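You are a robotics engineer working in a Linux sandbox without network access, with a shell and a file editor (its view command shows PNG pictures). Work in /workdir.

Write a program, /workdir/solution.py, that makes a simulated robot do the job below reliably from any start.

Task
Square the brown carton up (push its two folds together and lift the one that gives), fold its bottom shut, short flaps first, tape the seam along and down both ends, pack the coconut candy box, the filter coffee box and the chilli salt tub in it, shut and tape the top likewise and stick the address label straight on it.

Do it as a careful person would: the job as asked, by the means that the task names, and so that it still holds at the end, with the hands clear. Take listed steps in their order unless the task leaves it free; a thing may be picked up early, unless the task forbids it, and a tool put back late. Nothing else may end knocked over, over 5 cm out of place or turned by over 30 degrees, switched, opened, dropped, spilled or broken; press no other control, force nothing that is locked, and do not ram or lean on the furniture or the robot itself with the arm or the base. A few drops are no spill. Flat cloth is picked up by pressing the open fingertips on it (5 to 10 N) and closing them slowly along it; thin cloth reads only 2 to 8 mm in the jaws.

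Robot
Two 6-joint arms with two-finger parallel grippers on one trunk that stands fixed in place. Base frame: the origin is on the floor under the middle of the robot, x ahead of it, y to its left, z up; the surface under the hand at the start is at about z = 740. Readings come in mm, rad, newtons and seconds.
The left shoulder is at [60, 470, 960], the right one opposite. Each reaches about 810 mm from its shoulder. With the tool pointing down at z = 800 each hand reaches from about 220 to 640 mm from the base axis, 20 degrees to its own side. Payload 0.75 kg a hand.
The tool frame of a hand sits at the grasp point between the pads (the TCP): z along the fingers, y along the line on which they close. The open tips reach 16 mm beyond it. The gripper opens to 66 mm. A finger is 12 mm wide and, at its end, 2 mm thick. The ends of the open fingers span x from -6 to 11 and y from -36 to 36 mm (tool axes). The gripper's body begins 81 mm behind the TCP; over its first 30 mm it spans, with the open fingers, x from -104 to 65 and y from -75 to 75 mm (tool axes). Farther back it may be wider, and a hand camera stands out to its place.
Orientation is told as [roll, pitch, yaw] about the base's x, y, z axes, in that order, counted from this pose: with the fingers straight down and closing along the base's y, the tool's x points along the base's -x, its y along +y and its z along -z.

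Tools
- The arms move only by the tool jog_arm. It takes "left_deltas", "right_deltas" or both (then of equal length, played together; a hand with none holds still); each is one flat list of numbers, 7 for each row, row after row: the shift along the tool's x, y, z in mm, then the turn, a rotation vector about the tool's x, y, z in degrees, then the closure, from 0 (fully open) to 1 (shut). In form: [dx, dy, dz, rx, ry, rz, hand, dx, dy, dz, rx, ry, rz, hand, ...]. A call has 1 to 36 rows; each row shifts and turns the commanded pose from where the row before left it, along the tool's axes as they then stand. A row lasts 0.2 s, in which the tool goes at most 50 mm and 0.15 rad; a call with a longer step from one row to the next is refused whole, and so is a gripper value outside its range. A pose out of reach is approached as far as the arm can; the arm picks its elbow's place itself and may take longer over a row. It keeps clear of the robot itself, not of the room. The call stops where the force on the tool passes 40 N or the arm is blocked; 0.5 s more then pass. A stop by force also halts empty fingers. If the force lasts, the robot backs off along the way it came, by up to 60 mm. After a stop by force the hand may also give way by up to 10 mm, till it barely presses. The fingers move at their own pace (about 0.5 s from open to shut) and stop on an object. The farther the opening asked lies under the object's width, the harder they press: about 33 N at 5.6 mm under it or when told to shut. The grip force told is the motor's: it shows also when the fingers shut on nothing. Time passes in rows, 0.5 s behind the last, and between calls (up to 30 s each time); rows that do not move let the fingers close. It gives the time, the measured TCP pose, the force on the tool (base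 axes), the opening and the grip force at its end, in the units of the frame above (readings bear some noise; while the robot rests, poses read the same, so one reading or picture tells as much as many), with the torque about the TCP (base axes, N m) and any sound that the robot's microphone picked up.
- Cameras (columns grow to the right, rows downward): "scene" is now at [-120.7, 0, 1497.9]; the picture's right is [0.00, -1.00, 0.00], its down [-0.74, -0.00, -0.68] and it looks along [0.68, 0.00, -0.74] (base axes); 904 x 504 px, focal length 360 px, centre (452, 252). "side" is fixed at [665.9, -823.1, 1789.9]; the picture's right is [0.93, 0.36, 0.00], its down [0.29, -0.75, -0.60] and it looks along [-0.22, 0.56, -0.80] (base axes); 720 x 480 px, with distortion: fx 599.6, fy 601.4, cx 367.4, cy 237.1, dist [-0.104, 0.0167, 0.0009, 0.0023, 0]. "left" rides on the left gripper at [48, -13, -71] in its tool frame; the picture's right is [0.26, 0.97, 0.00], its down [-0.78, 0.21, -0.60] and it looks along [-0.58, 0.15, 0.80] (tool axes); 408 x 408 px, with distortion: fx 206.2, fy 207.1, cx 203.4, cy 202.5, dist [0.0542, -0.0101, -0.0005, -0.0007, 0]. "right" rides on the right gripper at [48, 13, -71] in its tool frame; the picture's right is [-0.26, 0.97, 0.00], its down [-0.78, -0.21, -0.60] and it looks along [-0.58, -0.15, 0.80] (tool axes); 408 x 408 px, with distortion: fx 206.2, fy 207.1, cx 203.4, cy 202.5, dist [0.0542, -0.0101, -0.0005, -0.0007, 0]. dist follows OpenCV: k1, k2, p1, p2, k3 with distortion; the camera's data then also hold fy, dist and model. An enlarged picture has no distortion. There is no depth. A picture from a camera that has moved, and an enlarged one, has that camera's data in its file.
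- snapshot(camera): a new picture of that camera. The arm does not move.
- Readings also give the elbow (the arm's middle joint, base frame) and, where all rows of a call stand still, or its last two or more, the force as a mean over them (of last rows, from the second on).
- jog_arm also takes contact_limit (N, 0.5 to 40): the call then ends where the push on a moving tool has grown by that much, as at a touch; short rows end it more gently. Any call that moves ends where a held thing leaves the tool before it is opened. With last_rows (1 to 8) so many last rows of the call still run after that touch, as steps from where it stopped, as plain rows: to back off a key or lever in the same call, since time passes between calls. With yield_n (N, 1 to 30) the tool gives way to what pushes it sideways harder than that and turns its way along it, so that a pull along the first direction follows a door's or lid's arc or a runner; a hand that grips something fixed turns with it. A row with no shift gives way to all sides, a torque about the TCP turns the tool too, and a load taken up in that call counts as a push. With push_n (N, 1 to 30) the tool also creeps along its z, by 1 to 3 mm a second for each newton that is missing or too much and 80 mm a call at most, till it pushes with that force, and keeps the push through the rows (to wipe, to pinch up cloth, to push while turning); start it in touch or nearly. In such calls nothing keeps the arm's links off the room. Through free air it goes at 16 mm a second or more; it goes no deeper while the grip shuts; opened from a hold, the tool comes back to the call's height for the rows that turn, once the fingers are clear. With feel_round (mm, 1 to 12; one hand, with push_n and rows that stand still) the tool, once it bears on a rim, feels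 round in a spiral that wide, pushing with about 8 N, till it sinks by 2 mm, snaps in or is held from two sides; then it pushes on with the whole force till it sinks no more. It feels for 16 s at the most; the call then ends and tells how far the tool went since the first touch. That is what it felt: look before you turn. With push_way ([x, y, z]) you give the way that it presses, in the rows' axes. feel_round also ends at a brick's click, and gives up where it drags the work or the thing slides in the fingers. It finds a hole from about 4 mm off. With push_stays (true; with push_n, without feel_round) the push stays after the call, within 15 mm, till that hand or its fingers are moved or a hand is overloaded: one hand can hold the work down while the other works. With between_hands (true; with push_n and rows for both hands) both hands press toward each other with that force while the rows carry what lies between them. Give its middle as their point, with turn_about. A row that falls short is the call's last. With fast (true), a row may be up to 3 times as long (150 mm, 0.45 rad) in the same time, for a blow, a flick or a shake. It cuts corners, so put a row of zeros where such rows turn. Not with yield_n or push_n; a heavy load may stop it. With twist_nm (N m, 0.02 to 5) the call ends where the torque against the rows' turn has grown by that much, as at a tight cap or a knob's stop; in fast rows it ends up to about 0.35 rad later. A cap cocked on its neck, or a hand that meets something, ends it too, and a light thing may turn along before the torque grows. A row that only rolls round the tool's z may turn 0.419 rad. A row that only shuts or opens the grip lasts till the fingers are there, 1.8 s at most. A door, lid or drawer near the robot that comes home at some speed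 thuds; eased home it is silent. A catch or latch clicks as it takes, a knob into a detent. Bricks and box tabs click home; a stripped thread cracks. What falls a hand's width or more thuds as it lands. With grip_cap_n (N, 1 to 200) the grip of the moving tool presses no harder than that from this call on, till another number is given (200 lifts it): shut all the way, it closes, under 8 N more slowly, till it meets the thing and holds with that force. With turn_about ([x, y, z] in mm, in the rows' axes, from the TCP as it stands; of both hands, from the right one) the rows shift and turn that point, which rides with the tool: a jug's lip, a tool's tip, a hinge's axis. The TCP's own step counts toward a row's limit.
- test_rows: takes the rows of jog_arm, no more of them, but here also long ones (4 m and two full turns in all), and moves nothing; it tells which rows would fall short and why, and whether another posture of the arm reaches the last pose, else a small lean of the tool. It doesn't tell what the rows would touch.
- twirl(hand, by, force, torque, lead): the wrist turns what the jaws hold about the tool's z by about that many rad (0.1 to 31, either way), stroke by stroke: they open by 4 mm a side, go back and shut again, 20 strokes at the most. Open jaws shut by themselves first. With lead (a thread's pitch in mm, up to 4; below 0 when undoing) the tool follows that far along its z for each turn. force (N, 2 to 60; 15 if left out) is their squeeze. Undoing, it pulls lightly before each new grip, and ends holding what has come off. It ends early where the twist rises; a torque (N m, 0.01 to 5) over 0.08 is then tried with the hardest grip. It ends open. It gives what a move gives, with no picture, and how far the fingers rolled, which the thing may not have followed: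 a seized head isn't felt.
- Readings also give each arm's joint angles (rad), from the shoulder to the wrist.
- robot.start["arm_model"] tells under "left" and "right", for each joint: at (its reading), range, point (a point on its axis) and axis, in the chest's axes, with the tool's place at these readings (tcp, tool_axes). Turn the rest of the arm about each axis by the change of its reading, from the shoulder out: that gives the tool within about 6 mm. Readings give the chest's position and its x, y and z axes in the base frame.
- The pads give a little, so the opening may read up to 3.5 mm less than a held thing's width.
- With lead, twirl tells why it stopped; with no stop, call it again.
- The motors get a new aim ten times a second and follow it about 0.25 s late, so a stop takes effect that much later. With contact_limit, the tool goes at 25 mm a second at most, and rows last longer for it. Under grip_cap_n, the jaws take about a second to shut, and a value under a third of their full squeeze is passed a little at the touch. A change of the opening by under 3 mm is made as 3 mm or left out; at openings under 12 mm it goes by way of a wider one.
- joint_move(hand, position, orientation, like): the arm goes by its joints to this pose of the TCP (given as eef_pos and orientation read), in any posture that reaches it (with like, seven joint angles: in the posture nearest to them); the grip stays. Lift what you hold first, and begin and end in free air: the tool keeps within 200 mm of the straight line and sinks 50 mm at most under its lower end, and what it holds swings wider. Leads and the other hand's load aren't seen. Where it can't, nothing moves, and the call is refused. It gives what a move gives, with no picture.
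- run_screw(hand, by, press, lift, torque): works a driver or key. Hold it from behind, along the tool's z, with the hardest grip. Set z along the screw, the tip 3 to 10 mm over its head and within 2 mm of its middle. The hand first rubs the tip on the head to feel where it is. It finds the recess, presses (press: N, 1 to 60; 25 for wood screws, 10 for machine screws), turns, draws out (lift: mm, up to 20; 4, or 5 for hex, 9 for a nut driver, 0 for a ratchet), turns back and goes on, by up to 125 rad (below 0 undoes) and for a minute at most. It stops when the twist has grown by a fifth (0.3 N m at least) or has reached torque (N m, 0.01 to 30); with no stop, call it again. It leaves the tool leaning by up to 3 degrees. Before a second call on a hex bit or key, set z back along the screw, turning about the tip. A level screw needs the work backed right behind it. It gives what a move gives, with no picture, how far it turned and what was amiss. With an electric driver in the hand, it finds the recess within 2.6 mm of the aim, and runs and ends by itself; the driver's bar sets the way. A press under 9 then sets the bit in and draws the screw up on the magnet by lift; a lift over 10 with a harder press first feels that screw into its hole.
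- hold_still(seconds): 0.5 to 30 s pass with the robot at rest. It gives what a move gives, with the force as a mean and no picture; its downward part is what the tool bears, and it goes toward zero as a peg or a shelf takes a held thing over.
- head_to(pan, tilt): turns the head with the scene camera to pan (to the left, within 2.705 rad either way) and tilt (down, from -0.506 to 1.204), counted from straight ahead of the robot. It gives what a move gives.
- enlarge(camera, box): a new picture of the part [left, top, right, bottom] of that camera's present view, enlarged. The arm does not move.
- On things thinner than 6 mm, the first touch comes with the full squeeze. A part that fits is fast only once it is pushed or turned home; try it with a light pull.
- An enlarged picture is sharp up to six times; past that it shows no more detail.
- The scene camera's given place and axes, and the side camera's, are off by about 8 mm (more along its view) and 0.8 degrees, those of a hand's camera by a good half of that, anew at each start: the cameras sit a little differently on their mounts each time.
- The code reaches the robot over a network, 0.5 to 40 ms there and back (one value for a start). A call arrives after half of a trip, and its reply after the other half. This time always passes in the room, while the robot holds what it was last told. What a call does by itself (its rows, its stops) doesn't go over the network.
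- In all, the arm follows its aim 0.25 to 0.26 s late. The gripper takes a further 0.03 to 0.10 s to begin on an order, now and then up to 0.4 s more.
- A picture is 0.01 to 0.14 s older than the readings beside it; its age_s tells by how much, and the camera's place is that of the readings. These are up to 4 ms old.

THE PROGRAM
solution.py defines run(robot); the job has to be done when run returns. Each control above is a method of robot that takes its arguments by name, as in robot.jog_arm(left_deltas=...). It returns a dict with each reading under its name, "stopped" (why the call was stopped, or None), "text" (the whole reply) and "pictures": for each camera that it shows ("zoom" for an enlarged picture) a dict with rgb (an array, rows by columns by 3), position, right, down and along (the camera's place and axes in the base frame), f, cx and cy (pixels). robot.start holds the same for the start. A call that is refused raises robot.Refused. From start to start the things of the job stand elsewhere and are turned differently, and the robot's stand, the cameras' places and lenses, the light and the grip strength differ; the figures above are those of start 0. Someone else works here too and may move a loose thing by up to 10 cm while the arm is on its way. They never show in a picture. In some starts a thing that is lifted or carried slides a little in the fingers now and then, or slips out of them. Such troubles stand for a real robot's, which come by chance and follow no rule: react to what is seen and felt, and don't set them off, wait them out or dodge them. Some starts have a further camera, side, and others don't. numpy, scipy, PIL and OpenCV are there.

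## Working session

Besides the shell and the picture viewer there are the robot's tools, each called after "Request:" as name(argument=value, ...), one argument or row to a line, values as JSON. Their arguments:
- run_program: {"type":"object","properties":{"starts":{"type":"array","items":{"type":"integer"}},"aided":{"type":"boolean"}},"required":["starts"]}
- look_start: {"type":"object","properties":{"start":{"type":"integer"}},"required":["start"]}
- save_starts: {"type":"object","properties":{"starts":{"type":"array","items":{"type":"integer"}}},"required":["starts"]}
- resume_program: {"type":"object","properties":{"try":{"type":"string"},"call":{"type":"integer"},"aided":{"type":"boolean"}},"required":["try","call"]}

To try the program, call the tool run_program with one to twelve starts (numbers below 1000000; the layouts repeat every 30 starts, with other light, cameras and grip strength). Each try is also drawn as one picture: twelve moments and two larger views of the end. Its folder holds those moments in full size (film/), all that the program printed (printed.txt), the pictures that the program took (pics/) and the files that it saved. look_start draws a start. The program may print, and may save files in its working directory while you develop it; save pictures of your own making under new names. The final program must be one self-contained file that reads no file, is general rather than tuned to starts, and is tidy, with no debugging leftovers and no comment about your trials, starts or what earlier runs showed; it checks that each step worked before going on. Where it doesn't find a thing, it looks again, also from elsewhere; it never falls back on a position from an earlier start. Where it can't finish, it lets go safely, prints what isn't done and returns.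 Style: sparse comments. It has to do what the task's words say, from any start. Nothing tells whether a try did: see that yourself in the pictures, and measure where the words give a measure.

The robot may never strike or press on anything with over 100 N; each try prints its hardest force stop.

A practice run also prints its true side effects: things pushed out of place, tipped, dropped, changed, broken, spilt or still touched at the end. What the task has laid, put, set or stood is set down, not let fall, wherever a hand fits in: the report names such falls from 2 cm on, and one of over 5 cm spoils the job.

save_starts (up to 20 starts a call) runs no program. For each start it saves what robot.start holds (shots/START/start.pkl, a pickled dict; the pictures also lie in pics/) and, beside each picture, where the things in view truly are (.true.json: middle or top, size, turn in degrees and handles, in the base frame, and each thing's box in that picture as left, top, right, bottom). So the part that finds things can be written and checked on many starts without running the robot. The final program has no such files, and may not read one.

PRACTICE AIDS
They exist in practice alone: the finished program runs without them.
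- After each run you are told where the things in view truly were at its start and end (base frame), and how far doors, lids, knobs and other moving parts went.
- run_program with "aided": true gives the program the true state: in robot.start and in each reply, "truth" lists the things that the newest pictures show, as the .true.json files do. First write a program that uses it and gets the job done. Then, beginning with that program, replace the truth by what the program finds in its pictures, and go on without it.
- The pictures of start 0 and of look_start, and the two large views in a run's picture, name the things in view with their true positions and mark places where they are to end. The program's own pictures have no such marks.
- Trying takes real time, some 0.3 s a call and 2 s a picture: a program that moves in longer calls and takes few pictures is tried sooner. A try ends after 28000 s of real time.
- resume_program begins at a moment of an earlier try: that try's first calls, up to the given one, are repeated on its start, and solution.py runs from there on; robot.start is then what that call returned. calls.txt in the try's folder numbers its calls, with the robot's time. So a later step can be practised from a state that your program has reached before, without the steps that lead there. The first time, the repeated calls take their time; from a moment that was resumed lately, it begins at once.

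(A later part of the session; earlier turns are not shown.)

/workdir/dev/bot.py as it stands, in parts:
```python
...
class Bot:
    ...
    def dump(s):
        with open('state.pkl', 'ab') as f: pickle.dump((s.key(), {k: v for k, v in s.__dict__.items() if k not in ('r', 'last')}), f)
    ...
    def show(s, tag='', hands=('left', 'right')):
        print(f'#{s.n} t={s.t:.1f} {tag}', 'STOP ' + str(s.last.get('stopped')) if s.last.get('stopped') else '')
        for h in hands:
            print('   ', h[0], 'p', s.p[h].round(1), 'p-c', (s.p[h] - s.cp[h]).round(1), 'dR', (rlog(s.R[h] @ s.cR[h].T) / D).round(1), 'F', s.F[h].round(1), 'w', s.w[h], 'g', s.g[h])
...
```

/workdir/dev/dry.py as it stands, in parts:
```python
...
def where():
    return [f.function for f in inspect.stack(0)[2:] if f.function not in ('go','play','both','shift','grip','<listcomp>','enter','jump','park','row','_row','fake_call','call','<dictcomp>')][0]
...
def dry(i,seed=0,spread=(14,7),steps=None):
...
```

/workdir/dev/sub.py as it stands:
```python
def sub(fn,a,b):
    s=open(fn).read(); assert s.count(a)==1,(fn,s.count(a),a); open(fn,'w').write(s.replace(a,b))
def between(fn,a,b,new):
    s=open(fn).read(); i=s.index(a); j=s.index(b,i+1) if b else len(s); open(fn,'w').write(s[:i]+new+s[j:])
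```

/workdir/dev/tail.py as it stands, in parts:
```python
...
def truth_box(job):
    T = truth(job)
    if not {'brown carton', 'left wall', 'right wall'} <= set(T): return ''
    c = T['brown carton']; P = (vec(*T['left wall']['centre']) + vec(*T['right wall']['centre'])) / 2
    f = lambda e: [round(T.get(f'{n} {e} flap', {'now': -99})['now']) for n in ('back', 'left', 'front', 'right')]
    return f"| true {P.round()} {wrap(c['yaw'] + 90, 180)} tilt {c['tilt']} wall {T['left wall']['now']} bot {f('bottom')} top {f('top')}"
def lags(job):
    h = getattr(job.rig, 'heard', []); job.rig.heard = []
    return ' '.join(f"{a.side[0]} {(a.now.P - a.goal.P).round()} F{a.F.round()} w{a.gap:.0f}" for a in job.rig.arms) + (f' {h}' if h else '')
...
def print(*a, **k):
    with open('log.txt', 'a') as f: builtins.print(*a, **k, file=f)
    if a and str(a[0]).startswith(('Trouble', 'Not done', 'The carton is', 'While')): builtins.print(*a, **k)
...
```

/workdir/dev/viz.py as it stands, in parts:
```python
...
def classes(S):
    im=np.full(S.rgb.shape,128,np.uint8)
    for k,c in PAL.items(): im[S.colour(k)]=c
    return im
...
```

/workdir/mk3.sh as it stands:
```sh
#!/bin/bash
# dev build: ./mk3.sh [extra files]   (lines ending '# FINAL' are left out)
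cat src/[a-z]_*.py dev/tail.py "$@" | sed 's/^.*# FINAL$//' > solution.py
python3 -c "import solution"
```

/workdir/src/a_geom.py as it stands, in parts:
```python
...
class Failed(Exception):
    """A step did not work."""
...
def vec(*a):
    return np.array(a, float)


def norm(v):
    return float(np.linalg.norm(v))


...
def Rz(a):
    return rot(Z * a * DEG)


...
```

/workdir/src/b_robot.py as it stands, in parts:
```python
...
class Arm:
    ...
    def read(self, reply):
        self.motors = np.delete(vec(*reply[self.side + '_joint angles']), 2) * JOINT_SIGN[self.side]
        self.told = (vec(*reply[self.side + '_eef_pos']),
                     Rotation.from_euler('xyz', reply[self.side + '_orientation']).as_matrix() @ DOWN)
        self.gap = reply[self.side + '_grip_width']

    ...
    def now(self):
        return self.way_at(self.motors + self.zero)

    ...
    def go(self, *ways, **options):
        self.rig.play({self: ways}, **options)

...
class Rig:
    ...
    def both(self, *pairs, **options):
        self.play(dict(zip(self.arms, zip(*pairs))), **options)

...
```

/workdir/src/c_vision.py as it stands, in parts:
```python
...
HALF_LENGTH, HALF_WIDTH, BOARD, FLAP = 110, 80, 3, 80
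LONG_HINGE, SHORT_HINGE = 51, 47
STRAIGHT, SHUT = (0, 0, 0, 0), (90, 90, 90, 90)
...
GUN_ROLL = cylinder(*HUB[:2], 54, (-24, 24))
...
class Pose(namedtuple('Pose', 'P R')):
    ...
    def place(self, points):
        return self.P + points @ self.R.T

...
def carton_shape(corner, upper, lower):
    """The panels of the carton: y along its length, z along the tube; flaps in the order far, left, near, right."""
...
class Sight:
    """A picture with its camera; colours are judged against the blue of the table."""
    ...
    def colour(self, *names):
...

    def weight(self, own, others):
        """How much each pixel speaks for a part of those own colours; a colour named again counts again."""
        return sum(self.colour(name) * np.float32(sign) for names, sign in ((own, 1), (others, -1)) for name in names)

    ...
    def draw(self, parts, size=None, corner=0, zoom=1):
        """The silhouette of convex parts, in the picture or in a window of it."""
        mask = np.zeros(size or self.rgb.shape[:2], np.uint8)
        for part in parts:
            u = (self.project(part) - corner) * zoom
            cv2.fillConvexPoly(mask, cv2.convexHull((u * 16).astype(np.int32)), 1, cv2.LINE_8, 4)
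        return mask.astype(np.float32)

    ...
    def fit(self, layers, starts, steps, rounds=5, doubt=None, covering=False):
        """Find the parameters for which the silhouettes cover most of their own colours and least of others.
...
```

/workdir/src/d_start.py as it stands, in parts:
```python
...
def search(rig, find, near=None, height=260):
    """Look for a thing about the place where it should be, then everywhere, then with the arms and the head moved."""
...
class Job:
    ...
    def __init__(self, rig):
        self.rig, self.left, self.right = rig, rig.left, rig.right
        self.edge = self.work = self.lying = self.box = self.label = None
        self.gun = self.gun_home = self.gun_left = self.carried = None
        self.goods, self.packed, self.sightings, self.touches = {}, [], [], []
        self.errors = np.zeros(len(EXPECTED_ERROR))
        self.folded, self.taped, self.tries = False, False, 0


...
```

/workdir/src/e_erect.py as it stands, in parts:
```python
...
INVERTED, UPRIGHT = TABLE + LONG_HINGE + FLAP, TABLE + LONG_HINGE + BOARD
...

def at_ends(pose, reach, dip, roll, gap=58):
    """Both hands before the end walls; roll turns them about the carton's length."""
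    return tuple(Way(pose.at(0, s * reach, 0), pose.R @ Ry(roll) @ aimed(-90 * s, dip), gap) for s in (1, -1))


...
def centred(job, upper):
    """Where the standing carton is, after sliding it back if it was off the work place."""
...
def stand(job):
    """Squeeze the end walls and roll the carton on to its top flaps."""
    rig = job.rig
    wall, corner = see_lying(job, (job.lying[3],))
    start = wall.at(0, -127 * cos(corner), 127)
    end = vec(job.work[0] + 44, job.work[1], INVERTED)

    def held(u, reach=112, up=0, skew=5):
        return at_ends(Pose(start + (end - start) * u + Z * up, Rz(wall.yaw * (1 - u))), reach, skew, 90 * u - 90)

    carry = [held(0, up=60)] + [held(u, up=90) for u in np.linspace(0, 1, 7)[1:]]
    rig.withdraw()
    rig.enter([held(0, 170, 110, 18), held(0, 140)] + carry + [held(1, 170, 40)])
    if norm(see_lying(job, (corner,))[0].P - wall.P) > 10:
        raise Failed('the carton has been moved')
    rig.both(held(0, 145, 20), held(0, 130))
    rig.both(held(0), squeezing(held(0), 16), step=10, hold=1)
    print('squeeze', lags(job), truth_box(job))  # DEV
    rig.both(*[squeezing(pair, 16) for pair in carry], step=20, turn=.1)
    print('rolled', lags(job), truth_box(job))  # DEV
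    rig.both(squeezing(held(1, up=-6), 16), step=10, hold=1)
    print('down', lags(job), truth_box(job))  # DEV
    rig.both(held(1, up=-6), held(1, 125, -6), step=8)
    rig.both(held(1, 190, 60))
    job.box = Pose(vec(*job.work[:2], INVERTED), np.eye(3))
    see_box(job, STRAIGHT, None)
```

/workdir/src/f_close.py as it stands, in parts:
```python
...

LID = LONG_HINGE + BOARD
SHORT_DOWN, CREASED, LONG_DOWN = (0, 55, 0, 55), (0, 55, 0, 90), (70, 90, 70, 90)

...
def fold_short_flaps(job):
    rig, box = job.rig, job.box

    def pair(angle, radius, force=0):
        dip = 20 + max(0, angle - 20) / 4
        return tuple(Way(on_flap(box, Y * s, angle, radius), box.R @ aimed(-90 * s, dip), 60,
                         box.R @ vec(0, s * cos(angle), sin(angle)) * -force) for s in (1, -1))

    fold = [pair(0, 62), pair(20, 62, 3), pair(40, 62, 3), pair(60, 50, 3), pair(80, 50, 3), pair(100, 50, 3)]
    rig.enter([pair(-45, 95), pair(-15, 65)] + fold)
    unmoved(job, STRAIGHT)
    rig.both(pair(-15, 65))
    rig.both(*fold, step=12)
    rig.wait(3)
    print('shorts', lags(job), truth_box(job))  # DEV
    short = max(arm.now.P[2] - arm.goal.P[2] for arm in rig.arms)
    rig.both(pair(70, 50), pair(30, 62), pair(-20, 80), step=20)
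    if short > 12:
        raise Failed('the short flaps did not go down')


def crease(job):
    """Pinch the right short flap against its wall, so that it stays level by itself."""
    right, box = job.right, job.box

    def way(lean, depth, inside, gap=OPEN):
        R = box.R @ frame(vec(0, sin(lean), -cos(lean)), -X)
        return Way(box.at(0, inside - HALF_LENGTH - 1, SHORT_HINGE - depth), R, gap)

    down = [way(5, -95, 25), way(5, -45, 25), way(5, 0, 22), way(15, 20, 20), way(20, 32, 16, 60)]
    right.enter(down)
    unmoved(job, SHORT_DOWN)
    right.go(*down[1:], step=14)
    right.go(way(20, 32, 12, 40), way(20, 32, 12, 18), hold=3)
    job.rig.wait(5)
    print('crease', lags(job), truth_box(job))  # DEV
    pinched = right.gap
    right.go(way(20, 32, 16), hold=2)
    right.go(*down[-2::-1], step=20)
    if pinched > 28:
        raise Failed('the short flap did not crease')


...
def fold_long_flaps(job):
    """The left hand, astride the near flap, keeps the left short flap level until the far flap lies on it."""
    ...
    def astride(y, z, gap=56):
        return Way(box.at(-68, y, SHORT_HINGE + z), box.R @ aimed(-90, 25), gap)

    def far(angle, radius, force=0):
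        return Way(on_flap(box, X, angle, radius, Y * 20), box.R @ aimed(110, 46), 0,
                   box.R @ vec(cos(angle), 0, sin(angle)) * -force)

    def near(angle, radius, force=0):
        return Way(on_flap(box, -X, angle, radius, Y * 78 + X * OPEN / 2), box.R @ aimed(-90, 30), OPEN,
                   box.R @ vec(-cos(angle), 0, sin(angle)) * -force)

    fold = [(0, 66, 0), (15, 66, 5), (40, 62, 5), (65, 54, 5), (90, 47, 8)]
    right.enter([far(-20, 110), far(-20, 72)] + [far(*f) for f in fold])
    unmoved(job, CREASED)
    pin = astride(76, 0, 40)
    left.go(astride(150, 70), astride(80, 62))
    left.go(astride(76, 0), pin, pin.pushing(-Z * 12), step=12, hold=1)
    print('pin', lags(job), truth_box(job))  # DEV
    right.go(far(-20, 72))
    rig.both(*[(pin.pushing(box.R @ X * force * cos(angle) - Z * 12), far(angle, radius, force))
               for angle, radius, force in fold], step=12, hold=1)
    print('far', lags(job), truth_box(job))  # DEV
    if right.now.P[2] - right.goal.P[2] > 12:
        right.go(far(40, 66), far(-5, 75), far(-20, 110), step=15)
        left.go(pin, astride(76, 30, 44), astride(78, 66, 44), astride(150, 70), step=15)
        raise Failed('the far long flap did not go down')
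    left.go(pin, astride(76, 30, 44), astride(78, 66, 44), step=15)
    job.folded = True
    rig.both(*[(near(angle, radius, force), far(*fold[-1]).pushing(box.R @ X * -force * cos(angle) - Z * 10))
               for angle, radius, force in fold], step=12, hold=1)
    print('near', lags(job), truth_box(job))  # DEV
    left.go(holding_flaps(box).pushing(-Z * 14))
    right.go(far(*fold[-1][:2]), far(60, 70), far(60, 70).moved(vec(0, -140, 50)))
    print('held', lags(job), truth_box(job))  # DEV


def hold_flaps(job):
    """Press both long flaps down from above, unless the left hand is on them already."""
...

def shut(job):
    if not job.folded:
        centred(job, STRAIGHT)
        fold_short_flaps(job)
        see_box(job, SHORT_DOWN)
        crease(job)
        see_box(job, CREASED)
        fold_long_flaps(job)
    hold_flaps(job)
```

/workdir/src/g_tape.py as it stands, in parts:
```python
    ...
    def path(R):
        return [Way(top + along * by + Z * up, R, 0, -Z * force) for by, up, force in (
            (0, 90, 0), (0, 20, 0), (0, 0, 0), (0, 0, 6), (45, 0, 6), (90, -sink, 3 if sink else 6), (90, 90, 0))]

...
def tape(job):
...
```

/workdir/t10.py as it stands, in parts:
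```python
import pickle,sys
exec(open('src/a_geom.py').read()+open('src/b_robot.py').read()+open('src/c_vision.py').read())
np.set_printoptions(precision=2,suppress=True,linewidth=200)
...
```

```bash
cd /workdir && cat dev/dry.py | cut -c1-220; sed -n 140,175p src/d_start.py
```

```text
"""Kinematic dry run: python3 dev/dry.py [layouts]"""
import sys, pickle, inspect, glob, math
sys.path.insert(0,'/workdir/dev')
from layouts import layout
src=''.join(open(f).read() for f in sorted(glob.glob('/workdir/src/[a-z]_*.py')))
exec('\n'.join(l if not l.endswith('# DEV') else '' for l in src.split('\n')))
GUNS=pickle.load(open('/workdir/dev/guns.pkl','rb'))
EDGES=pickle.load(open('/workdir/dev/edges.pkl','rb'))
W=type('W',(),{})()
def where():
    return [f.function for f in inspect.stack(0)[2:] if f.function not in ('go','play','both','shift','grip','<listcomp>','enter','jump','park','row','_row','fake_call','call','<dictcomp>')][0]
class Dummy:
    def share(s,*a): return 1
def fake_call(rig,tool,**k):
    for a in rig.arms:
        if tool=='jog_arm' and a.side+'_deltas' in k:
            a.motors=a.plan.copy(); a.gap=a.goal.gap
            if a.gap==0:
                names=[f.function for f in inspect.stack(0)]
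                if a.side=='right' and ('take_gun' in names or W.job.gun): a.gap=22
                if 'pick' in names or 'put_in' in names or 'hand_over' in names: a.gap=W.good.width-1.5
    return {'text':'','stopped':None}
Rig.call=fake_call
Rig.look=lambda *a,**k: Dummy(); Arm.look=lambda *a: Dummy(); Rig.face=lambda *a: 0
def note(kind,val):
    key=(W.step,W.at,kind); W.notes[key]=min(val,W.notes.get(key,1e9))
def check(arm,q,jump=False):
    job=W.job; p,R=chain(arm.side,q)[:2]
    pts=hand_points(Way(p+R@TIP,R,arm.goal.gap))
    blocks=[(pose,vec(*g[2:5])/2) for g,pose in job.goods.items() if not (W.at in('pick','put_in','hand_over','carrying','drag') and g==W.good or W.at=='drag' or g in job.packed)]
    ob=obstacles(job)[len(job.goods):]
    if W.at!='take_label': blocks+=ob[:2]
    if not job.gun and W.at not in('take_gun','put_gun_back'): blocks+=ob[2:7]
    if blocks: note(arm.side[0]+'-things',clearance(pts,blocks))
    note(arm.side[0]+'-table',pts[16:,2].min()-TABLE)
    if jump and job.box: note(arm.side[0]+'-jumpbox',clearance(pts,[(Pose(job.box.P+Z*(0 if job.box.P[2]==INVERTED or not job.folded else -40),job.box.R),vec(84,114,W.top if job.box.P[2]==INVERTED or not job.folded else 
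    note(arm.side[0]+'-room',100*min((q-LOW).min(),(HIGH-q).min()))
def _row(arm,way):
    q=arm.joints(way,arm.plan); note(arm.side[0]+'-swing',100*(.5-np.abs(q-arm.plan).max())); arm.plan,arm.goal=q,way; check(arm,q); return [0]*7
Arm.row=_row
_play=Rig.play
def play(rig,*a,**k):
    W.at=where(); return _play(rig,*a,**k)
Rig.play=play
def jump(arm,q):
    W.at=where()+'/jump'; W.top=54 if W.job.folded else 131
    for u in np.linspace(0,1,12)[1:]: check(arm,arm.plan+(q-arm.plan)*u,True)
    arm.plan=q; arm.motors=q.copy(); arm.goal=arm.way_at(q)
Arm.jump=jump
Rig.settle=lambda *a, **k: 0
def resync(arm): arm.plan,arm.goal=arm.motors,arm.now
Arm.resync=resync
def touch_table(job): job.touches=[1]
def jitter(mm,deg): return vec(*W.rng.uniform(-mm,mm,2),0),Rz(W.rng.uniform(-deg,deg))
def see_flat(job):
    if where()=='make_room':
        W.n+=1
        if W.n==3:
            d,R=jitter(7,3); W.flat=Pose(roomiest_place(job)+d,R)
    job.lying=vec(*W.flat.P[:2],W.flat.yaw,2,0); return W.flat
def see_lying(job,corners,free=0):
    c={(2,8,15):12,(2,20,35,50):22,(40,70,90,112):112,(25,45,75,90,105):91}.get(corners,corners[0])
    job.lying[3]=c; return W.flat,c
def see_box(job,upper,corner=90):
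    if W.seen!=(W.step,where()) and where() not in('unmoved','put_in','slide'):
        d,R=jitter(*W.spread); job.box=Pose(vec(*job.work[:2],job.box.P[2])+d,R)
    W.seen=(W.step,where()); return job.box
def see_label(job): return job.label
def see_goods(job): job.goods={g:p for g,p in job.goods.items() if g not in job.packed}
def search(rig,find,near=None,height=0): return W.job.gun_home
def find_held_gun(*a): return vec(W.rng.uniform(12,24),W.rng.uniform(-5,5),-3)
def seam_is_bare(job): return where()=='tape'
def bare_spots(*a): return []
def fit_good(sight,good,*a): W.good=good; return W.job.goods[good],1
_pick=pick
def pick(job,arm,grasp,*a): W.good=grasp.good; W.plan.append(arm.side[0]+grasp.good.colour); _pick(job,arm,grasp,*a)
_drag=drag
def drag(job,good):
    W.plan.append('drag'+good.colour); W.good=good; _drag(job,good); job.goods[good]=Pose(vec(*job.left.goal.P[:2],job.goods[good].P[2]),job.goods[good].R)
_li=look_inside
def look_inside(job,good):
    try: _li(job,good)
    except AttributeError: pass
    job.packed.append(good); job.carried=None
def find_held_label(*a): return vec(0,0,0,30)
def check_label(job): pass
def dry(i,seed=0,spread=(14,7),steps=None):
    T=layout(i); W.rng=np.random.default_rng(seed*100+i); W.notes={}; W.n=0; W.seen=0; W.spread=spread; W.plan=[]; W.packed={}
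    rig=Rig.__new__(Rig); rig.arms=[]
    for side in('left','right'):
        a=Arm.__new__(Arm); a.rig,a.side,a.zero,a.mount,a.point,a.load,a.gap=rig,side,np.zeros(6),ZERO,TIP,(ZERO,ZERO),OPEN
        a.outward=Y if side=='left' else -Y; a.goal=Way(gap=OPEN); a.held=None; a.motors=np.r_[PARKED,RESTING]; a.resync(); rig.arms.append(a)
    rig.left,rig.right=rig.arms; rig.wide=Dummy(); rig.wide.origin=vec(-120,0,1498)
    job=W.job=Job(rig); c=T['brown carton inside']; yaw=c['yaw']+90
    W.flat=Pose(vec(*c.get('top',c.get('centre'))[:2],TABLE)+Rz(yaw)@X*45,Rz(yaw))
    job.edge=EDGES.get(i,255); job.work=vec(np.clip(job.edge+90,365,410),WORK_Y,TABLE)
    g=GUNS[i]; job.gun_home=job.gun_left=Pose(vec(g[0],g[1],GUN_HEIGHT),Rz(g[2]))
    job.goods={g:Pose(vec(*T[g.name]['centre']),Rz(T[g.name]['yaw'])) for g in GOODS}
    l=T['address label']; job.label=Pose(vec(*l['centre']),Rz(l['yaw']+90))
    out=[]
    for n,(name,step,_) in enumerate(STEPS[1:],1):
        W.step=f'{n}{step.__name__}'
        try: step(job)
        except Failed as e:
            out.append(f'FAIL {W.step} {[f.function for f in inspect.trace()][1:3]} {str(e)[:70]}')
            job.gun=None
            for a in rig.arms: a.point=TIP; a.motors=np.r_[PARKED,RESTING]; a.resync()
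            if n<=2: job.box=Pose(vec(*job.work[:2],INVERTED),np.eye(3))
            if n==5: job.box,job.folded=Pose(vec(*job.work[:2],UPRIGHT),np.eye(3)),False
            if n==6: job.goods={}
    lim={'things':3,'table':3,'jumpbox':8,'room':4,'swing':20}
    out+=[f'{s}.{a}.{k}={v:.0f}' for (s,a,k),v in W.notes.items() if v<lim[k[2:]]]
    return out
if __name__=='__main__':
    for i in [int(a) for a in sys.argv[1:]] or range(30):
        print(i,*dry(i),W.plan,sep=' | ',flush=True)
def see_label(job):
    near = job.label and job.label.P
    job.label = search(job.rig, lambda sight: find_label(sight, LABEL_HEIGHT, lambda p: p[1] > -50), near)
    return job.label


def see_goods(job):
    """Look for the goods that are not packed yet."""
    carton = job.box.place(carton_shape(90, STRAIGHT, SHUT)) if job.box else lying_shape(*job.lying)
    ignored = [*carton, job.gun_home.place(np.vstack([GUN_HANDLE, GUN_ROLL]))]
    known = {good.name: pose.P for good, pose in job.goods.items()}
    job.goods = dict(search(job.rig, lambda sight: find_good(sight, good, ignored), known.get(good.name))
                     for good in GOODS if all(good.name != other.name for other in job.packed))


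def survey(job):
    rig = job.rig
    calibrate(job)
    job.edge = search(rig, find_table_edge)
    job.work = vec(np.clip(job.edge + 90, 365, 410), WORK_Y, TABLE)
    job.gun_home = job.gun_left = search(rig, find_gun)
    see_flat(job)
    see_label(job)
    see_goods(job)
    compare(job); print('edge', job.edge)  # DEV
```

```bash
cd /workdir && python3 - <<'E'
import sys; sys.path.insert(0,'dev')
from sub import *
between('src/e_erect.py','def see_box(','def at_ends(','''def fit_box(sight, guess, upper, corner):
    """How well a standing carton with these folds of its upper flaps can match the picture, and where."""
    z, count = guess.P[2], 3 if corner else 4
    lower = STRAIGHT if z == INVERTED else SHUT

    def shape(x, y, yaw, angle=corner):
        return Pose(vec(x, y, z), Rz(yaw)).place(carton_shape(angle, upper, lower))

    starts = [(*guess.P[:2] + d, guess.yaw, 90)[:count] for d in ((0, 0), (40, 0), (-40, 0), (0, 40), (0, -40))]
    x, quality = sight.fit([(shape, ['card'], ['table'])], starts, (8, 8, 4, 4)[:count], doubt=vec(40, 40, 5, 9)[:count])
    return quality, sight.explained(shape(*x), 'card'), Pose(vec(*x[:2], z), Rz(x[2])), upper


def see_box(job, *folds, corner=90):
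    """Where the standing carton is; job.box holds the guess, and job.flaps gets the likeliest of the folds."""
    def find(sight):
        if job.gun_left:
            sight.ignore([job.gun_left.place(GUN_ROLL)])
        fits = [fit_box(sight, job.box, upper, corner) for upper in folds]
        quality, explained, box, upper = max(fits, key=lambda fit: fit[0] + fit[1])
        print('box', np.r_[box.P[:2], box.yaw].round(1), round(quality, 2), round(explained, 2), truth_box(job), *[f'{f[0]:.2f}+{f[1]:.2f}' for f in fits * (len(fits) > 1)])  # DEV
        if quality < .88 or explained < .8:
            raise Failed('the standing carton is not seen')
        return box, upper

    job.box, job.flaps = search(job.rig, find, job.box.P + Z * 20, 440)
    return job.box


def unmoved(job, *folds, leeway=12):
    before = job.box
    box = see_box(job, *folds)
    print('unmoved', (box.P - before.P).round(1), round(box.yaw - before.yaw, 1))  # DEV
    if norm(box.P - before.P) > leeway or abs(box.yaw - before.yaw) > leeway / 2:
        raise Failed('the carton has been moved')
    job.box = before


''')
sub('src/e_erect.py','see_box(job, STRAIGHT, None)','see_box(job, STRAIGHT, corner=None)')
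sub('src/d_start.py','self.edge = self.work = self.lying = self.box = self.label = None','self.edge = self.work = self.lying = self.box = self.flaps = self.label = None')
sub('src/c_vision.py','''    def weight(self, own, others):''','''    def ignore(self, parts):
        """Take no colour from where these parts show."""
        self.colour('card')
        elsewhere = self.draw(parts) == 0
        self.classes = {name: mask & elsewhere for name, mask in self.classes.items()}

    def weight(self, own, others):''')
E
cat > dev/boxset.py <<'E'
"""Offline check of fit_box on the pictures between MARK stand and the first picture of tape."""
import sys,glob,json,re,pickle,os
src=''.join(open(f).read() for f in sorted(glob.glob('/workdir/src/[a-z]_*.py')))
exec('\n'.join(l if not l.endswith('# DEV') else '' for l in src.split('\n')))
from PIL import Image
def load(f):
    p=json.load(open(f[:-4]+'.json')); p['rgb']=np.array(Image.open(f).convert('RGB')); return p
def cases(d):
    L=open(d+'/log.txt').read().split('\n'); marks=[(i,l.split()[1],int(l.split()[2])) for i,l in enumerate(L) if l.startswith('MARK')]
    sts=[]
    with open(d+'/state2.pkl','rb') as f:
        while True:
            try: sts.append(pickle.load(f))
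            except EOFError: break
    calls=[int(l.split()[0]) for l in open(d+'/calls.txt') if 'enlarge' in l]
    fs=sorted(glob.glob(d+'/pics/*_zoom.png'),key=lambda f:int(f.split('/')[-1].split('_')[0]))
    if len(calls)!=len(fs): return
    for k,(i,name,n) in enumerate(marks[:-1]):
        if marks[k+1][1]!='shut': continue
        j,_,m=marks[k+1]; boxes=[l for l in L[i:] if l.startswith('box ')][:7]
        pics=[f for c,f in zip(calls,fs) if c>n]
        if sum(n<c<=m for c in calls)!=6 or any(l.startswith(('Trouble','slide')) for l in L[i:j+3]): continue
        job,rig=sts[k][2][:2]
        for stage,l,f in zip(range(7),boxes,pics):
            t=re.search(r'true \[(.*?)\] (-?[\d.]+) tilt',l)
            if t: yield stage,name,f,job,rig,vec(*map(float,t.group(1).split()[:2]),float(t.group(2))),vec(*map(float,re.match(r'box \[(.*?)\]',l).group(1).split()[:3]))
if __name__=='__main__':
    out=[]
    FAR_DOWN=(90,90,0,90)
    for d in sorted(glob.glob('/workdir/runs/*_start*'))[::-1][int(sys.argv[1])::2]:
        if int(d.split('/')[-1][:3])<104 or not os.path.exists(d+'/state2.pkl'): continue
        for stage,name,f,job,rig,T,x in cases(d):
            if stage not in (0,2,4,6): continue
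            z=job['box'][1][2]; guess=Pose(vec(*x[:2],z),Rz(x[2])) if stage==0 else guess
            gun=job['gun_left'] and Pose(*job['gun_left'][1:]); own={0:STRAIGHT,2:SHORT_DOWN,4:CREASED,6:SHUT}[stage]; row=[]
            for ign in (0,1):
                s=Sight(load(f),rig['camera_error'],rig['table_colour'])
                if ign and gun: s.ignore([gun.place(GUN_ROLL)])
                fits=[fit_box(s,guess,u,90) for u in ([own] if not ign else [own,STRAIGHT,SHORT_DOWN,CREASED,FAR_DOWN,SHUT])]
                b=fits[0][2]; row+=[*(np.r_[b.P[:2],b.yaw]-T),*fits[0][:2]]
            guess=b; out.append((d,name,stage,row,[f[0]+f[1] for f in fits[1:]]))
    pickle.dump(out,open(f'/workdir/v/boxset{sys.argv[1]}.pkl','wb'))
E
(OMP_NUM_THREADS=1 timeout 560 python3 dev/boxset.py 0 & OMP_NUM_THREADS=1 timeout 560 python3 dev/boxset.py 1; wait); ls -la v/boxset*
```

```text
-rw-r--r-- 1 agent agent 24729 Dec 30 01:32 v/boxset0.pkl
-rw-r--r-- 1 agent agent 24749 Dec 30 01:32 v/boxset1.pkl
```

```bash
cd /workdir && python3 - <<'E'
import pickle,numpy as np
np.set_printoptions(precision=2,suppress=True,linewidth=170)
D=sum((pickle.load(open(f'v/boxset{i}.pkl','rb')) for i in (0,1)),[])
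for name in ('stand','pack'):
  for st in (0,2,4,6):
    R=[d for d in D if d[1]==name and d[2]==st]
    if not R: continue
    a=np.array([d[3] for d in R]); s=np.array([d[4] for d in R])
    print(name,st,len(R))
    for k in (0,5): print('   mean',a[:,k:k+5].mean(0),'sd',a[:,k:k+5].std(0),'min',a[:,k:k+5].min(0),'max',a[:,k:k+5].max(0))
    own={0:0,2:1,4:2,6:4}[st]
    print('   pick',np.bincount(s.argmax(1),minlength=5),'margin min',(s[:,own:own+1]-s).min(0),'mean',(s[:,own:own+1]-s).mean(0))
  # difference between the creased and shut estimates
  for k in (0,5):
    d4={d[0]:np.array(d[3][k:k+3]) for d in D if d[1]==name and d[2]==4}; df=np.array([np.array(d[3][k:k+3])-d4[d[0]] for d in D if d[1]==name and d[2]==6 and d[0] in d4])
    print('  shut-creased',df.mean(0),df.std(0),df.min(0),df.max(0))
E
```

```text
stand 0 37
   mean [-1.39  0.54  1.3   0.99  0.96] sd [3.85 2.29 1.24 0.01 0.02] min [-10.5   -5.    -2.75   0.96   0.93] max [6.5  4.5  4.   0.99 1.  ]
   mean [-1.3   0.84  1.21  0.99  0.98] sd [3.62 2.39 1.23 0.01 0.02] min [-9.5  -5.   -3.    0.96  0.92] max [6.5  4.5  4.   0.99 1.  ]
   pick [35  2  0  0  0] margin min [ 0.   -0.01 -0.01  0.17  0.17] mean [0.   0.03 0.03 0.19 0.19]
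stand 2 37
   mean [0.31 0.81 0.88 0.99 0.95] sd [3.55 2.39 0.99 0.01 0.02] min [-8.5  -5.   -1.    0.97  0.9 ] max [8.5  5.   3.5  1.   0.99]
   mean [0.16 1.07 0.74 0.99 0.97] sd [3.72 2.28 0.86 0.01 0.02] min [-8.5  -4.   -1.    0.97  0.9 ] max [8.   5.   2.25 1.   1.  ]
   pick [ 0 18 19  0  0] margin min [ 0.01  0.   -0.    0.14  0.15] mean [ 0.09  0.   -0.    0.17  0.18]
stand 4 37
   mean [ 1.36  0.95 -0.43  0.99  0.95] sd [3.61 2.3  1.17 0.01 0.03] min [-7.   -4.5  -3.5   0.97  0.9 ] max [8.   5.   2.   1.   0.99]
   mean [ 1.28  1.41 -0.64  0.99  0.97] sd [3.65 2.32 0.97 0.01 0.02] min [-7.   -3.5  -2.25  0.97  0.9 ] max [8.  5.5 1.  1.  1. ]
   pick [ 0 15 22  0  0] margin min [ 0.01 -0.    0.    0.11  0.11] mean [0.09 0.   0.   0.15 0.15]
stand 6 37
   mean [-1.61  1.57  0.55  1.    0.98] sd [3.86 2.24 0.52 0.   0.03] min [-11.    -4.5   -0.55   0.99   0.86] max [4.5 5.5 1.7 1.  1. ]
   mean [-1.7   1.72  0.57  1.    0.99] sd [3.85 2.27 0.53 0.   0.01] min [-11.    -4.    -0.55   0.99   0.96] max [4.5 5.5 1.7 1.  1. ]
   pick [ 0  0  0  0 37] margin min [0.02 0.02 0.02 0.   0.  ] mean [0.33 0.27 0.27 0.04 0.  ]
  shut-creased [-2.97  0.62  0.98] [1.34 0.97 1.1 ] [-5.   -1.   -1.25] [0.   2.5  3.25]
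  shut-creased [-2.99  0.31  1.21] [1.38 0.86 0.92] [-5.  -1.5 -0.5] [0. 2. 3.]
pack 0 5
   mean [ 1.1   3.   -0.7   0.97  1.  ] sd [1.59 0.63 0.51 0.01 0.  ] min [-0.5   2.5  -1.2   0.96  1.  ] max [3.   4.   0.2  0.99 1.  ]
   mean [ 1.1   3.   -0.7   0.97  1.  ] sd [1.59 0.63 0.51 0.01 0.  ] min [-0.5   2.5  -1.2   0.96  1.  ] max [3.   4.   0.2  0.99 1.  ]
   pick [5 0 0 0 0] margin min [0.   0.06 0.06 0.21 0.22] mean [0.   0.06 0.06 0.22 0.23]
pack 2 5
   mean [ 1.    3.3  -0.45  0.97  1.  ] sd [1.64 0.75 0.49 0.01 0.  ] min [-0.5   2.5  -1.    0.96  1.  ] max [3.   4.5  0.2  0.99 1.  ]
   mean [ 1.    3.3  -0.45  0.97  1.  ] sd [1.64 0.75 0.49 0.01 0.  ] min [-0.5   2.5  -1.    0.96  1.  ] max [3.   4.5  0.2  0.99 1.  ]
   pick [0 5 0 0 0] margin min [0.16 0.   0.   0.16 0.17] mean [0.16 0.   0.   0.17 0.18]
pack 4 5
   mean [ 1.3   3.4  -0.4   0.97  1.  ] sd [1.03 0.73 0.27 0.01 0.  ] min [ 0.    2.5  -0.75  0.96  1.  ] max [2.5  4.5  0.05 0.99 1.  ]
   mean [ 1.3   3.4  -0.4   0.97  1.  ] sd [1.03 0.73 0.27 0.01 0.  ] min [ 0.    2.5  -0.75  0.96  1.  ] max [2.5  4.5  0.05 0.99 1.  ]
   pick [0 5 0 0 0] margin min [0.16 0.   0.   0.14 0.15] mean [0.16 0.   0.   0.16 0.17]
pack 6 5
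   mean [ 1.3   3.6  -0.4   0.98  1.  ] sd [1.33 0.49 0.32 0.01 0.  ] min [ 0.    3.   -0.95  0.97  1.  ] max [3.5 4.5 0.  1.  1. ]
   mean [ 1.3   3.6  -0.4   0.98  1.  ] sd [1.33 0.49 0.32 0.01 0.  ] min [ 0.    3.   -0.95  0.97  1.  ] max [3.5 4.5 0.  1.  1. ]
   pick [1 0 0 0 4] margin min [-0.    0.17  0.17  0.05  0.  ] mean [0.42 0.39 0.39 0.06 0.  ]
  shut-creased [0.  0.2 0. ] [0.55 0.68 0.55] [-0.5 -1.  -1. ] [1.  1.  0.5]
  shut-creased [0.  0.2 0. ] [0.55 0.68 0.55] [-0.5 -1.  -1. ] [1.  1.  0.5]
```

```bash
cd /workdir && python3 - <<'E'
import pickle,numpy as np,sys
np.set_printoptions(precision=2,suppress=True,linewidth=170)
D=sum((pickle.load(open(f'v/boxset{i}.pkl','rb')) for i in (0,1)),[])
for d in D:
    if d[2]==6: print(d[0][-14:],d[1],np.array(d[4])) if d[4][4]-d[4][2]<.22 else 0
sys.path.insert(0,'dev')
from boxset import *
bad=[(d[0],d[1]) for d in D if d[2]==6 and d[4][4]-d[4][2]<.12]
fs=[c[2] for d,n in bad for c in cases(d) if c[0]==6 and c[1]==n]
out=Image.new('RGB',(1400,400*((len(fs)+1)//2)))
for i,f in enumerate(fs): im=Image.open(f); im.thumbnail((700,400)); out.paste(im,(i%2*700,i//2*400)); print(f)
out.save('v/m.png')
E
```

```text
uns/110_start5 stand [1.65 1.77 1.77 1.91 1.96]
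ns/106_start20 stand [1.8  1.86 1.86 1.91 1.96]
ns/106_start13 stand [1.84 1.95 1.95 1.95 2.  ]
ns/104_start10 stand [1.94 1.91 1.91 1.99 2.  ]
uns/111_start5 stand [1.66 1.78 1.78 1.91 1.96]
uns/110_start4 stand [1.7  1.77 1.77 1.97 1.99]
uns/109_start5 stand [1.66 1.77 1.77 1.91 1.96]
s/108_start204 stand [1.98 1.98 1.98 1.93 2.  ]
s/108_start204 pack [2.   1.83 1.83 1.89 2.  ]
uns/106_start7 stand [1.71 1.86 1.86 1.91 1.96]
uns/105_start5 stand [1.66 1.77 1.77 1.91 1.96]
ns/105_start23 stand [1.95 1.92 1.92 1.97 2.  ]
ns/104_start25 stand [1.94 1.79 1.79 1.9  2.  ]
/workdir/runs/106_start20/pics/234_zoom.png
/workdir/runs/106_start13/pics/235_zoom.png
/workdir/runs/104_start10/pics/238_zoom.png
/workdir/runs/108_start204/pics/242_zoom.png
/workdir/runs/106_start7/pics/232_zoom.png
/workdir/runs/105_start23/pics/240_zoom.png
```

View /workdir/v/m.png

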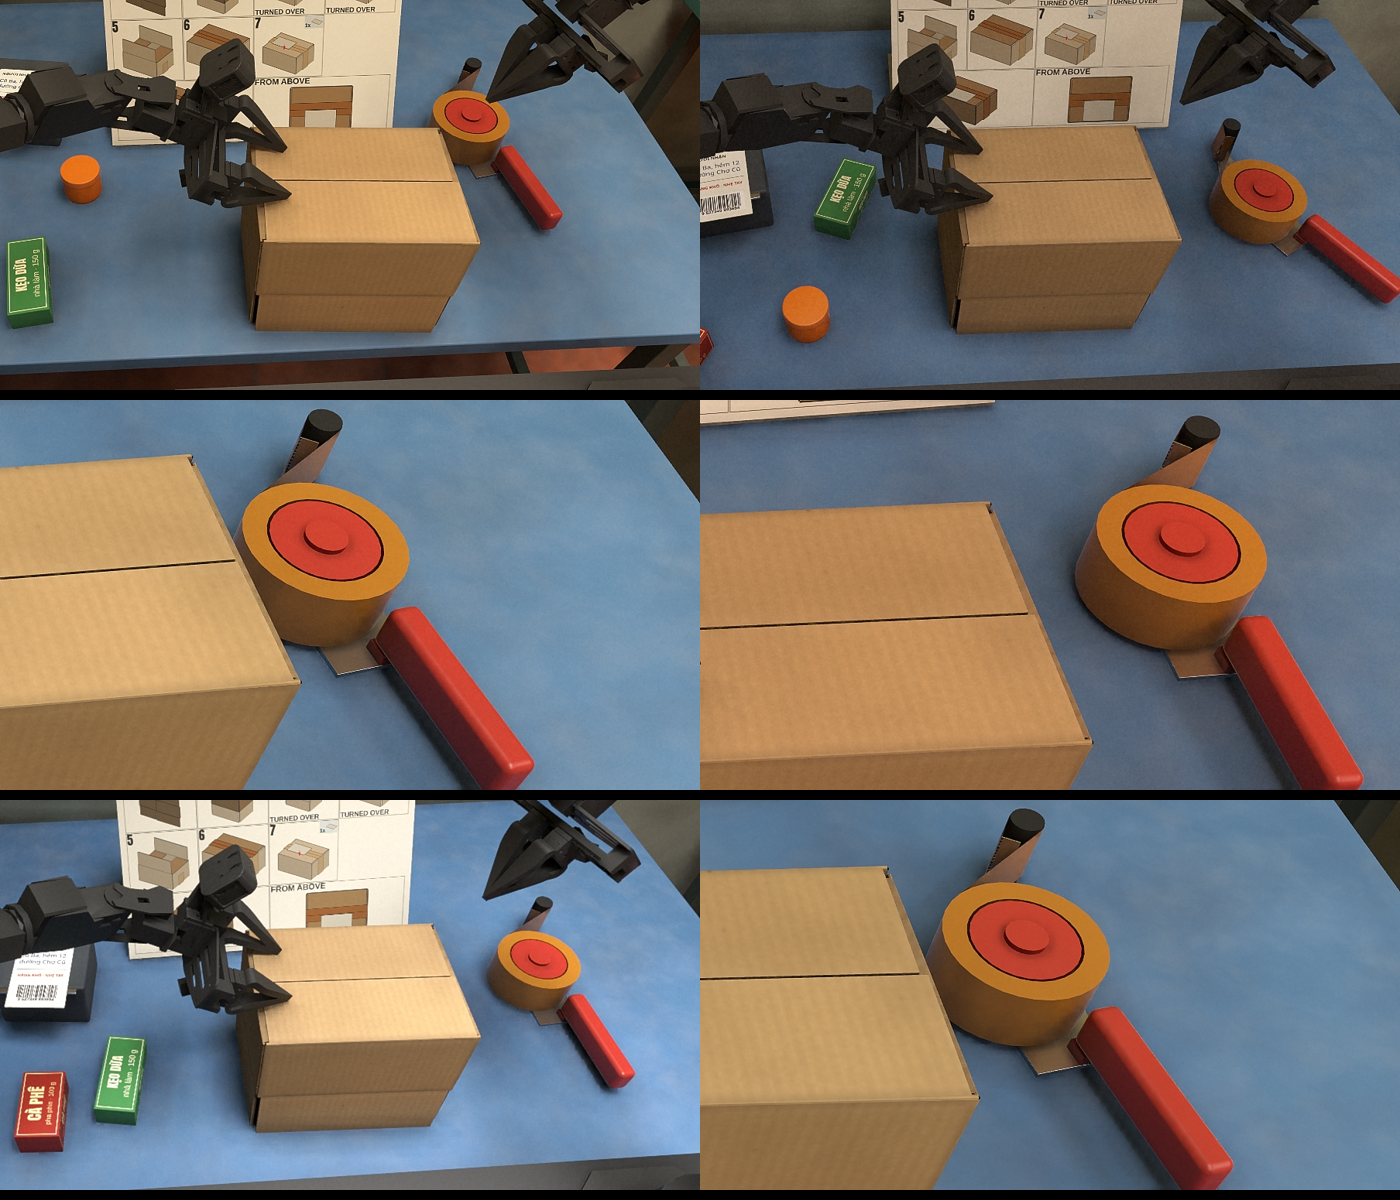

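```bash
cd /workdir && python3 - <<'E'
import sys; sys.path.insert(0,'dev')
from sub import *
between('src/e_erect.py','def fit_box(','def unmoved(','''def fit_box(sight, guess, upper, corner):
    """Whether a standing carton with these folds of its upper flaps is seen, how well it matches, and where."""
    z, count = guess.P[2], 3 if corner else 4
    lower = STRAIGHT if z == INVERTED else SHUT

    def shape(x, y, yaw, angle=corner):
        return Pose(vec(x, y, z), Rz(yaw)).place(carton_shape(angle, upper, lower))

    starts = [(*guess.P[:2] + d, guess.yaw, 90)[:count] for d in ((0, 0), (40, 0), (-40, 0), (0, 40), (0, -40))]
    x, quality = sight.fit([(shape, ['card'], ['table'])], starts, (8, 8, 4, 4)[:count], doubt=vec(40, 40, 5, 9)[:count])
    explained, share = sight.explained(shape(*x), 'card'), sight.share(shape(*x), 'card')
    print('  fit', upper, x.round(1), round(quality, 2), round(explained, 2), round(explained + share, 2))  # DEV
    return quality >= .88 and explained >= .8, explained + share, Pose(vec(*x[:2], z), Rz(x[2])), upper


def see_box(job, *folds, corner=90):
    """Where the standing carton is; job.box holds the guess, and job.flaps gets the likeliest of the folds."""
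    def find(sight):
        if job.gun_left:
            sight.ignore([job.gun_left.place(GUN_ROLL)])
        seen, _, box, upper = max((fit_box(sight, job.box, upper, corner) for upper in folds), key=lambda fit: fit[:2])
        print('box', np.r_[box.P[:2], box.yaw].round(1), seen, upper, truth_box(job))  # DEV
        if not seen:
            raise Failed('the standing carton is not seen')
        return box, upper

    job.box, job.flaps = search(job.rig, find, job.box.P + Z * 20, 440)
    return job.box


''')
f='src/f_close.py'
sub(f,"SHORT_DOWN, CREASED, LONG_DOWN = (0, 55, 0, 55), (0, 55, 0, 90), (70, 90, 70, 90)","SHORT_DOWN, CREASED, FAR_DOWN, LONG_DOWN = (0, 55, 0, 55), (0, 55, 0, 90), (70, 90, 0, 90), (70, 90, 70, 90)")
sub(f,"    unmoved(job, STRAIGHT)\n","    unmoved(job, job.flaps)\n")
sub(f,"    unmoved(job, SHORT_DOWN)\n","    unmoved(job, job.flaps)\n")
sub(f,"    unmoved(job, CREASED)\n","    unmoved(job, job.flaps)\n")
sub(f,"way(20, 32, 12, 18), hold=3)","way(20, 32, 12, PINCH), hold=3)")
sub(f,"LID = LONG_HINGE + BOARD\n","LID, PINCH = LONG_HINGE + BOARD, 16\n")
between(f,"    if right.now.P[2] - right.goal.P[2] > 12:","    rig.both(*[(near(",'''    try:
        unmoved(job, CREASED, FAR_DOWN, leeway=20)
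        if job.flaps == CREASED or right.now.P[2] - right.goal.P[2] > 12:
            raise Failed('the far long flap did not go down')
    except Failed:
        right.go(far(40, 66), far(-5, 75), far(-20, 110), step=15)
        left.go(pin, astride(76, 30, 44), astride(78, 66, 44), astride(150, 70), step=15)
        raise
    left.go(pin, astride(76, 30, 44), astride(78, 66, 44), step=15)
''')
sub(f,"    print('held', lags(job), truth_box(job))  # DEV\n","""    print('held', lags(job), truth_box(job))  # DEV
    unmoved(job, SHUT, leeway=20)
""")
between(f,"def shut(job):",None,'''def shut(job):
    """Fold the flaps in their order, from as far as they are seen to be folded."""
    if not job.folded:
        see_box(job, STRAIGHT, *(SHORT_DOWN, FAR_DOWN, LONG_DOWN) * bool(job.tries))
        centred(job, job.flaps)
        if job.flaps < FAR_DOWN:
            fold_short_flaps(job)
            see_box(job, SHORT_DOWN)
            crease(job)
            see_box(job, CREASED)
        fold_long_flaps(job)
        job.folded = True
    hold_flaps(job)
''')
sub('dev/dry.py',"def see_box(job,upper,corner=90):\n","def see_box(job,*folds,corner=90):\n    job.flaps=folds[-1]\n")
sub('dev/boxset.py',"b=fits[0][2]; row+=[*(np.r_[b.P[:2],b.yaw]-T),*fits[0][:2]]","b=fits[0][2]; row+=[*(np.r_[b.P[:2],b.yaw]-T),float(fits[0][0]),fits[0][1]]")
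sub('dev/boxset.py',"[f[0]+f[1] for f in fits[1:]]","[f[1] for f in fits[1:]]")
sub('dev/boxset.py',"FAR_DOWN=(90,90,0,90)","pass")
E
sed -n '/^def fold_long_flaps/,$p' src/f_close.py
(OMP_NUM_THREADS=1 timeout 560 python3 dev/boxset.py 0 & OMP_NUM_THREADS=1 timeout 560 python3 dev/boxset.py 1; wait)
python3 - <<'E'
import pickle,numpy as np
np.set_printoptions(precision=2,suppress=True,linewidth=170)
D=sum((pickle.load(open(f'/workdir/v/boxset{i}.pkl','rb')) for i in (0,1)),[])
for name in ('stand','pack'):
  for st in (0,2,4,6):
    R=[d for d in D if d[1]==name and d[2]==st]
    a=np.array([d[3] for d in R]); s=np.array([d[4] for d in R])
    own={0:0,2:1,4:2,6:4}[st]
    print(name,st,len(R),'seen',a[:,8].sum(),'pick',np.bincount(s.argmax(1),minlength=5),'margin min',(s[:,own:own+1]-s).min(0),'mean',(s[:,own:own+1]-s).mean(0))
E
```

```text
def fold_long_flaps(job):
    """The left hand, astride the near flap, keeps the left short flap level until the far flap lies on it."""
    rig, left, right, box = job.rig, job.left, job.right, job.box

    def astride(y, z, gap=56):
        return Way(box.at(-68, y, SHORT_HINGE + z), box.R @ aimed(-90, 25), gap)

    def far(angle, radius, force=0):
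        return Way(on_flap(box, X, angle, radius, Y * 20), box.R @ aimed(110, 46), 0,
                   box.R @ vec(cos(angle), 0, sin(angle)) * -force)

    def near(angle, radius, force=0):
        return Way(on_flap(box, -X, angle, radius, Y * 78 + X * OPEN / 2), box.R @ aimed(-90, 30), OPEN,
                   box.R @ vec(-cos(angle), 0, sin(angle)) * -force)

    fold = [(0, 66, 0), (15, 66, 5), (40, 62, 5), (65, 54, 5), (90, 47, 8)]
    right.enter([far(-20, 110), far(-20, 72)] + [far(*f) for f in fold])
    unmoved(job, job.flaps)
    pin = astride(76, 0, 40)
    left.go(astride(150, 70), astride(80, 62))
    left.go(astride(76, 0), pin, pin.pushing(-Z * 12), step=12, hold=1)
    print('pin', lags(job), truth_box(job))  # DEV
    right.go(far(-20, 72))
    rig.both(*[(pin.pushing(box.R @ X * force * cos(angle) - Z * 12), far(angle, radius, force))
               for angle, radius, force in fold], step=12, hold=1)
    print('far', lags(job), truth_box(job))  # DEV
    try:
        unmoved(job, CREASED, FAR_DOWN, leeway=20)
        if job.flaps == CREASED or right.now.P[2] - right.goal.P[2] > 12:
            raise Failed('the far long flap did not go down')
    except Failed:
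        right.go(far(40, 66), far(-5, 75), far(-20, 110), step=15)
        left.go(pin, astride(76, 30, 44), astride(78, 66, 44), astride(150, 70), step=15)
        raise
    left.go(pin, astride(76, 30, 44), astride(78, 66, 44), step=15)
    rig.both(*[(near(angle, radius, force), far(*fold[-1]).pushing(box.R @ X * -force * cos(angle) - Z * 10))
               for angle, radius, force in fold], step=12, hold=1)
    print('near', lags(job), truth_box(job))  # DEV
    left.go(holding_flaps(box).pushing(-Z * 14))
    right.go(far(*fold[-1][:2]), far(60, 70), far(60, 70).moved(vec(0, -140, 50)))
    print('held', lags(job), truth_box(job))  # DEV
    unmoved(job, SHUT, leeway=20)


def hold_flaps(job):
    """Press both long flaps down from above, unless the left hand is on them already."""
    left = job.left
    if left.parked:
        box = centred(job, LONG_DOWN)
        left.enter([holding_flaps(box, 80).moved(Y * 100), holding_flaps(box, 70), holding_flaps(box)])
        left.go(holding_flaps(box, 70))
        left.go(holding_flaps(box), holding_flaps(box).pushing(-Z * 14), step=10, hold=1)
    if left.now.P[2] - left.goal.P[2] > 10:
        raise Failed('the long flaps do not lie flat')


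def shut(job):
    """Fold the flaps in their order, from as far as they are seen to be folded."""
    if not job.folded:
        see_box(job, STRAIGHT, *(SHORT_DOWN, FAR_DOWN, LONG_DOWN) * bool(job.tries))
        centred(job, job.flaps)
        if job.flaps < FAR_DOWN:
            fold_short_flaps(job)
            see_box(job, SHORT_DOWN)
            crease(job)
            see_box(job, CREASED)
        fold_long_flaps(job)
        job.folded = True
    hold_flaps(job)
stand 0 37 seen 37.0 pick [21  9  7  0  0] margin min [ 0.   -0.05 -0.05  0.13  0.13] mean [0.   0.01 0.01 0.17 0.16]
stand 2 37 seen 37.0 pick [ 0  8 29  0  0] margin min [ 0.05  0.   -0.    0.13  0.12] mean [ 0.06  0.   -0.    0.18  0.17]
stand 4 37 seen 37.0 pick [ 0 11 26  0  0] margin min [ 0.05 -0.    0.    0.06  0.07] mean [ 0.06 -0.    0.    0.14  0.13]
stand 6 37 seen 37.0 pick [ 0  0  0  0 37] margin min [0.   0.05 0.05 0.01 0.  ] mean [0.21 0.18 0.18 0.03 0.  ]
pack 0 5 seen 5.0 pick [5 0 0 0 0] margin min [0.   0.07 0.07 0.21 0.22] mean [0.   0.07 0.07 0.23 0.24]
pack 2 5 seen 5.0 pick [0 3 2 0 0] margin min [ 0.07  0.   -0.    0.16  0.16] mean [ 0.07  0.   -0.    0.19  0.19]
pack 4 5 seen 5.0 pick [0 3 2 0 0] margin min [0.06 0.   0.   0.14 0.15] mean [0.07 0.   0.   0.16 0.17]
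pack 6 5 seen 5.0 pick [0 0 0 0 5] margin min [0.   0.08 0.08 0.03 0.  ] mean [0.22 0.19 0.19 0.03 0.  ]
```

```bash
cd /workdir && cat > dev/refold.py <<'E'
import os
_N = int(os.getcwd().split('start')[-1]) if 'start' in os.getcwd() else 0
LAST = 5
_crease, _unmoved, _done = crease, unmoved, set()
def crease(job):
    global PINCH
    PINCH = 25 if _N in (3, 12, 19) and not job.tries else 16
    _crease(job)
def unmoved(job, *folds, leeway=12):
    _unmoved(job, *folds, leeway=leeway)
    if leeway == 20 and not job.tries and (_N == 24 and len(folds) == 2 or _N == 6 and len(folds) == 1):
        raise Failed('injected')
E
./mk3.sh dev/refold.py
```

```text
(no output)
```

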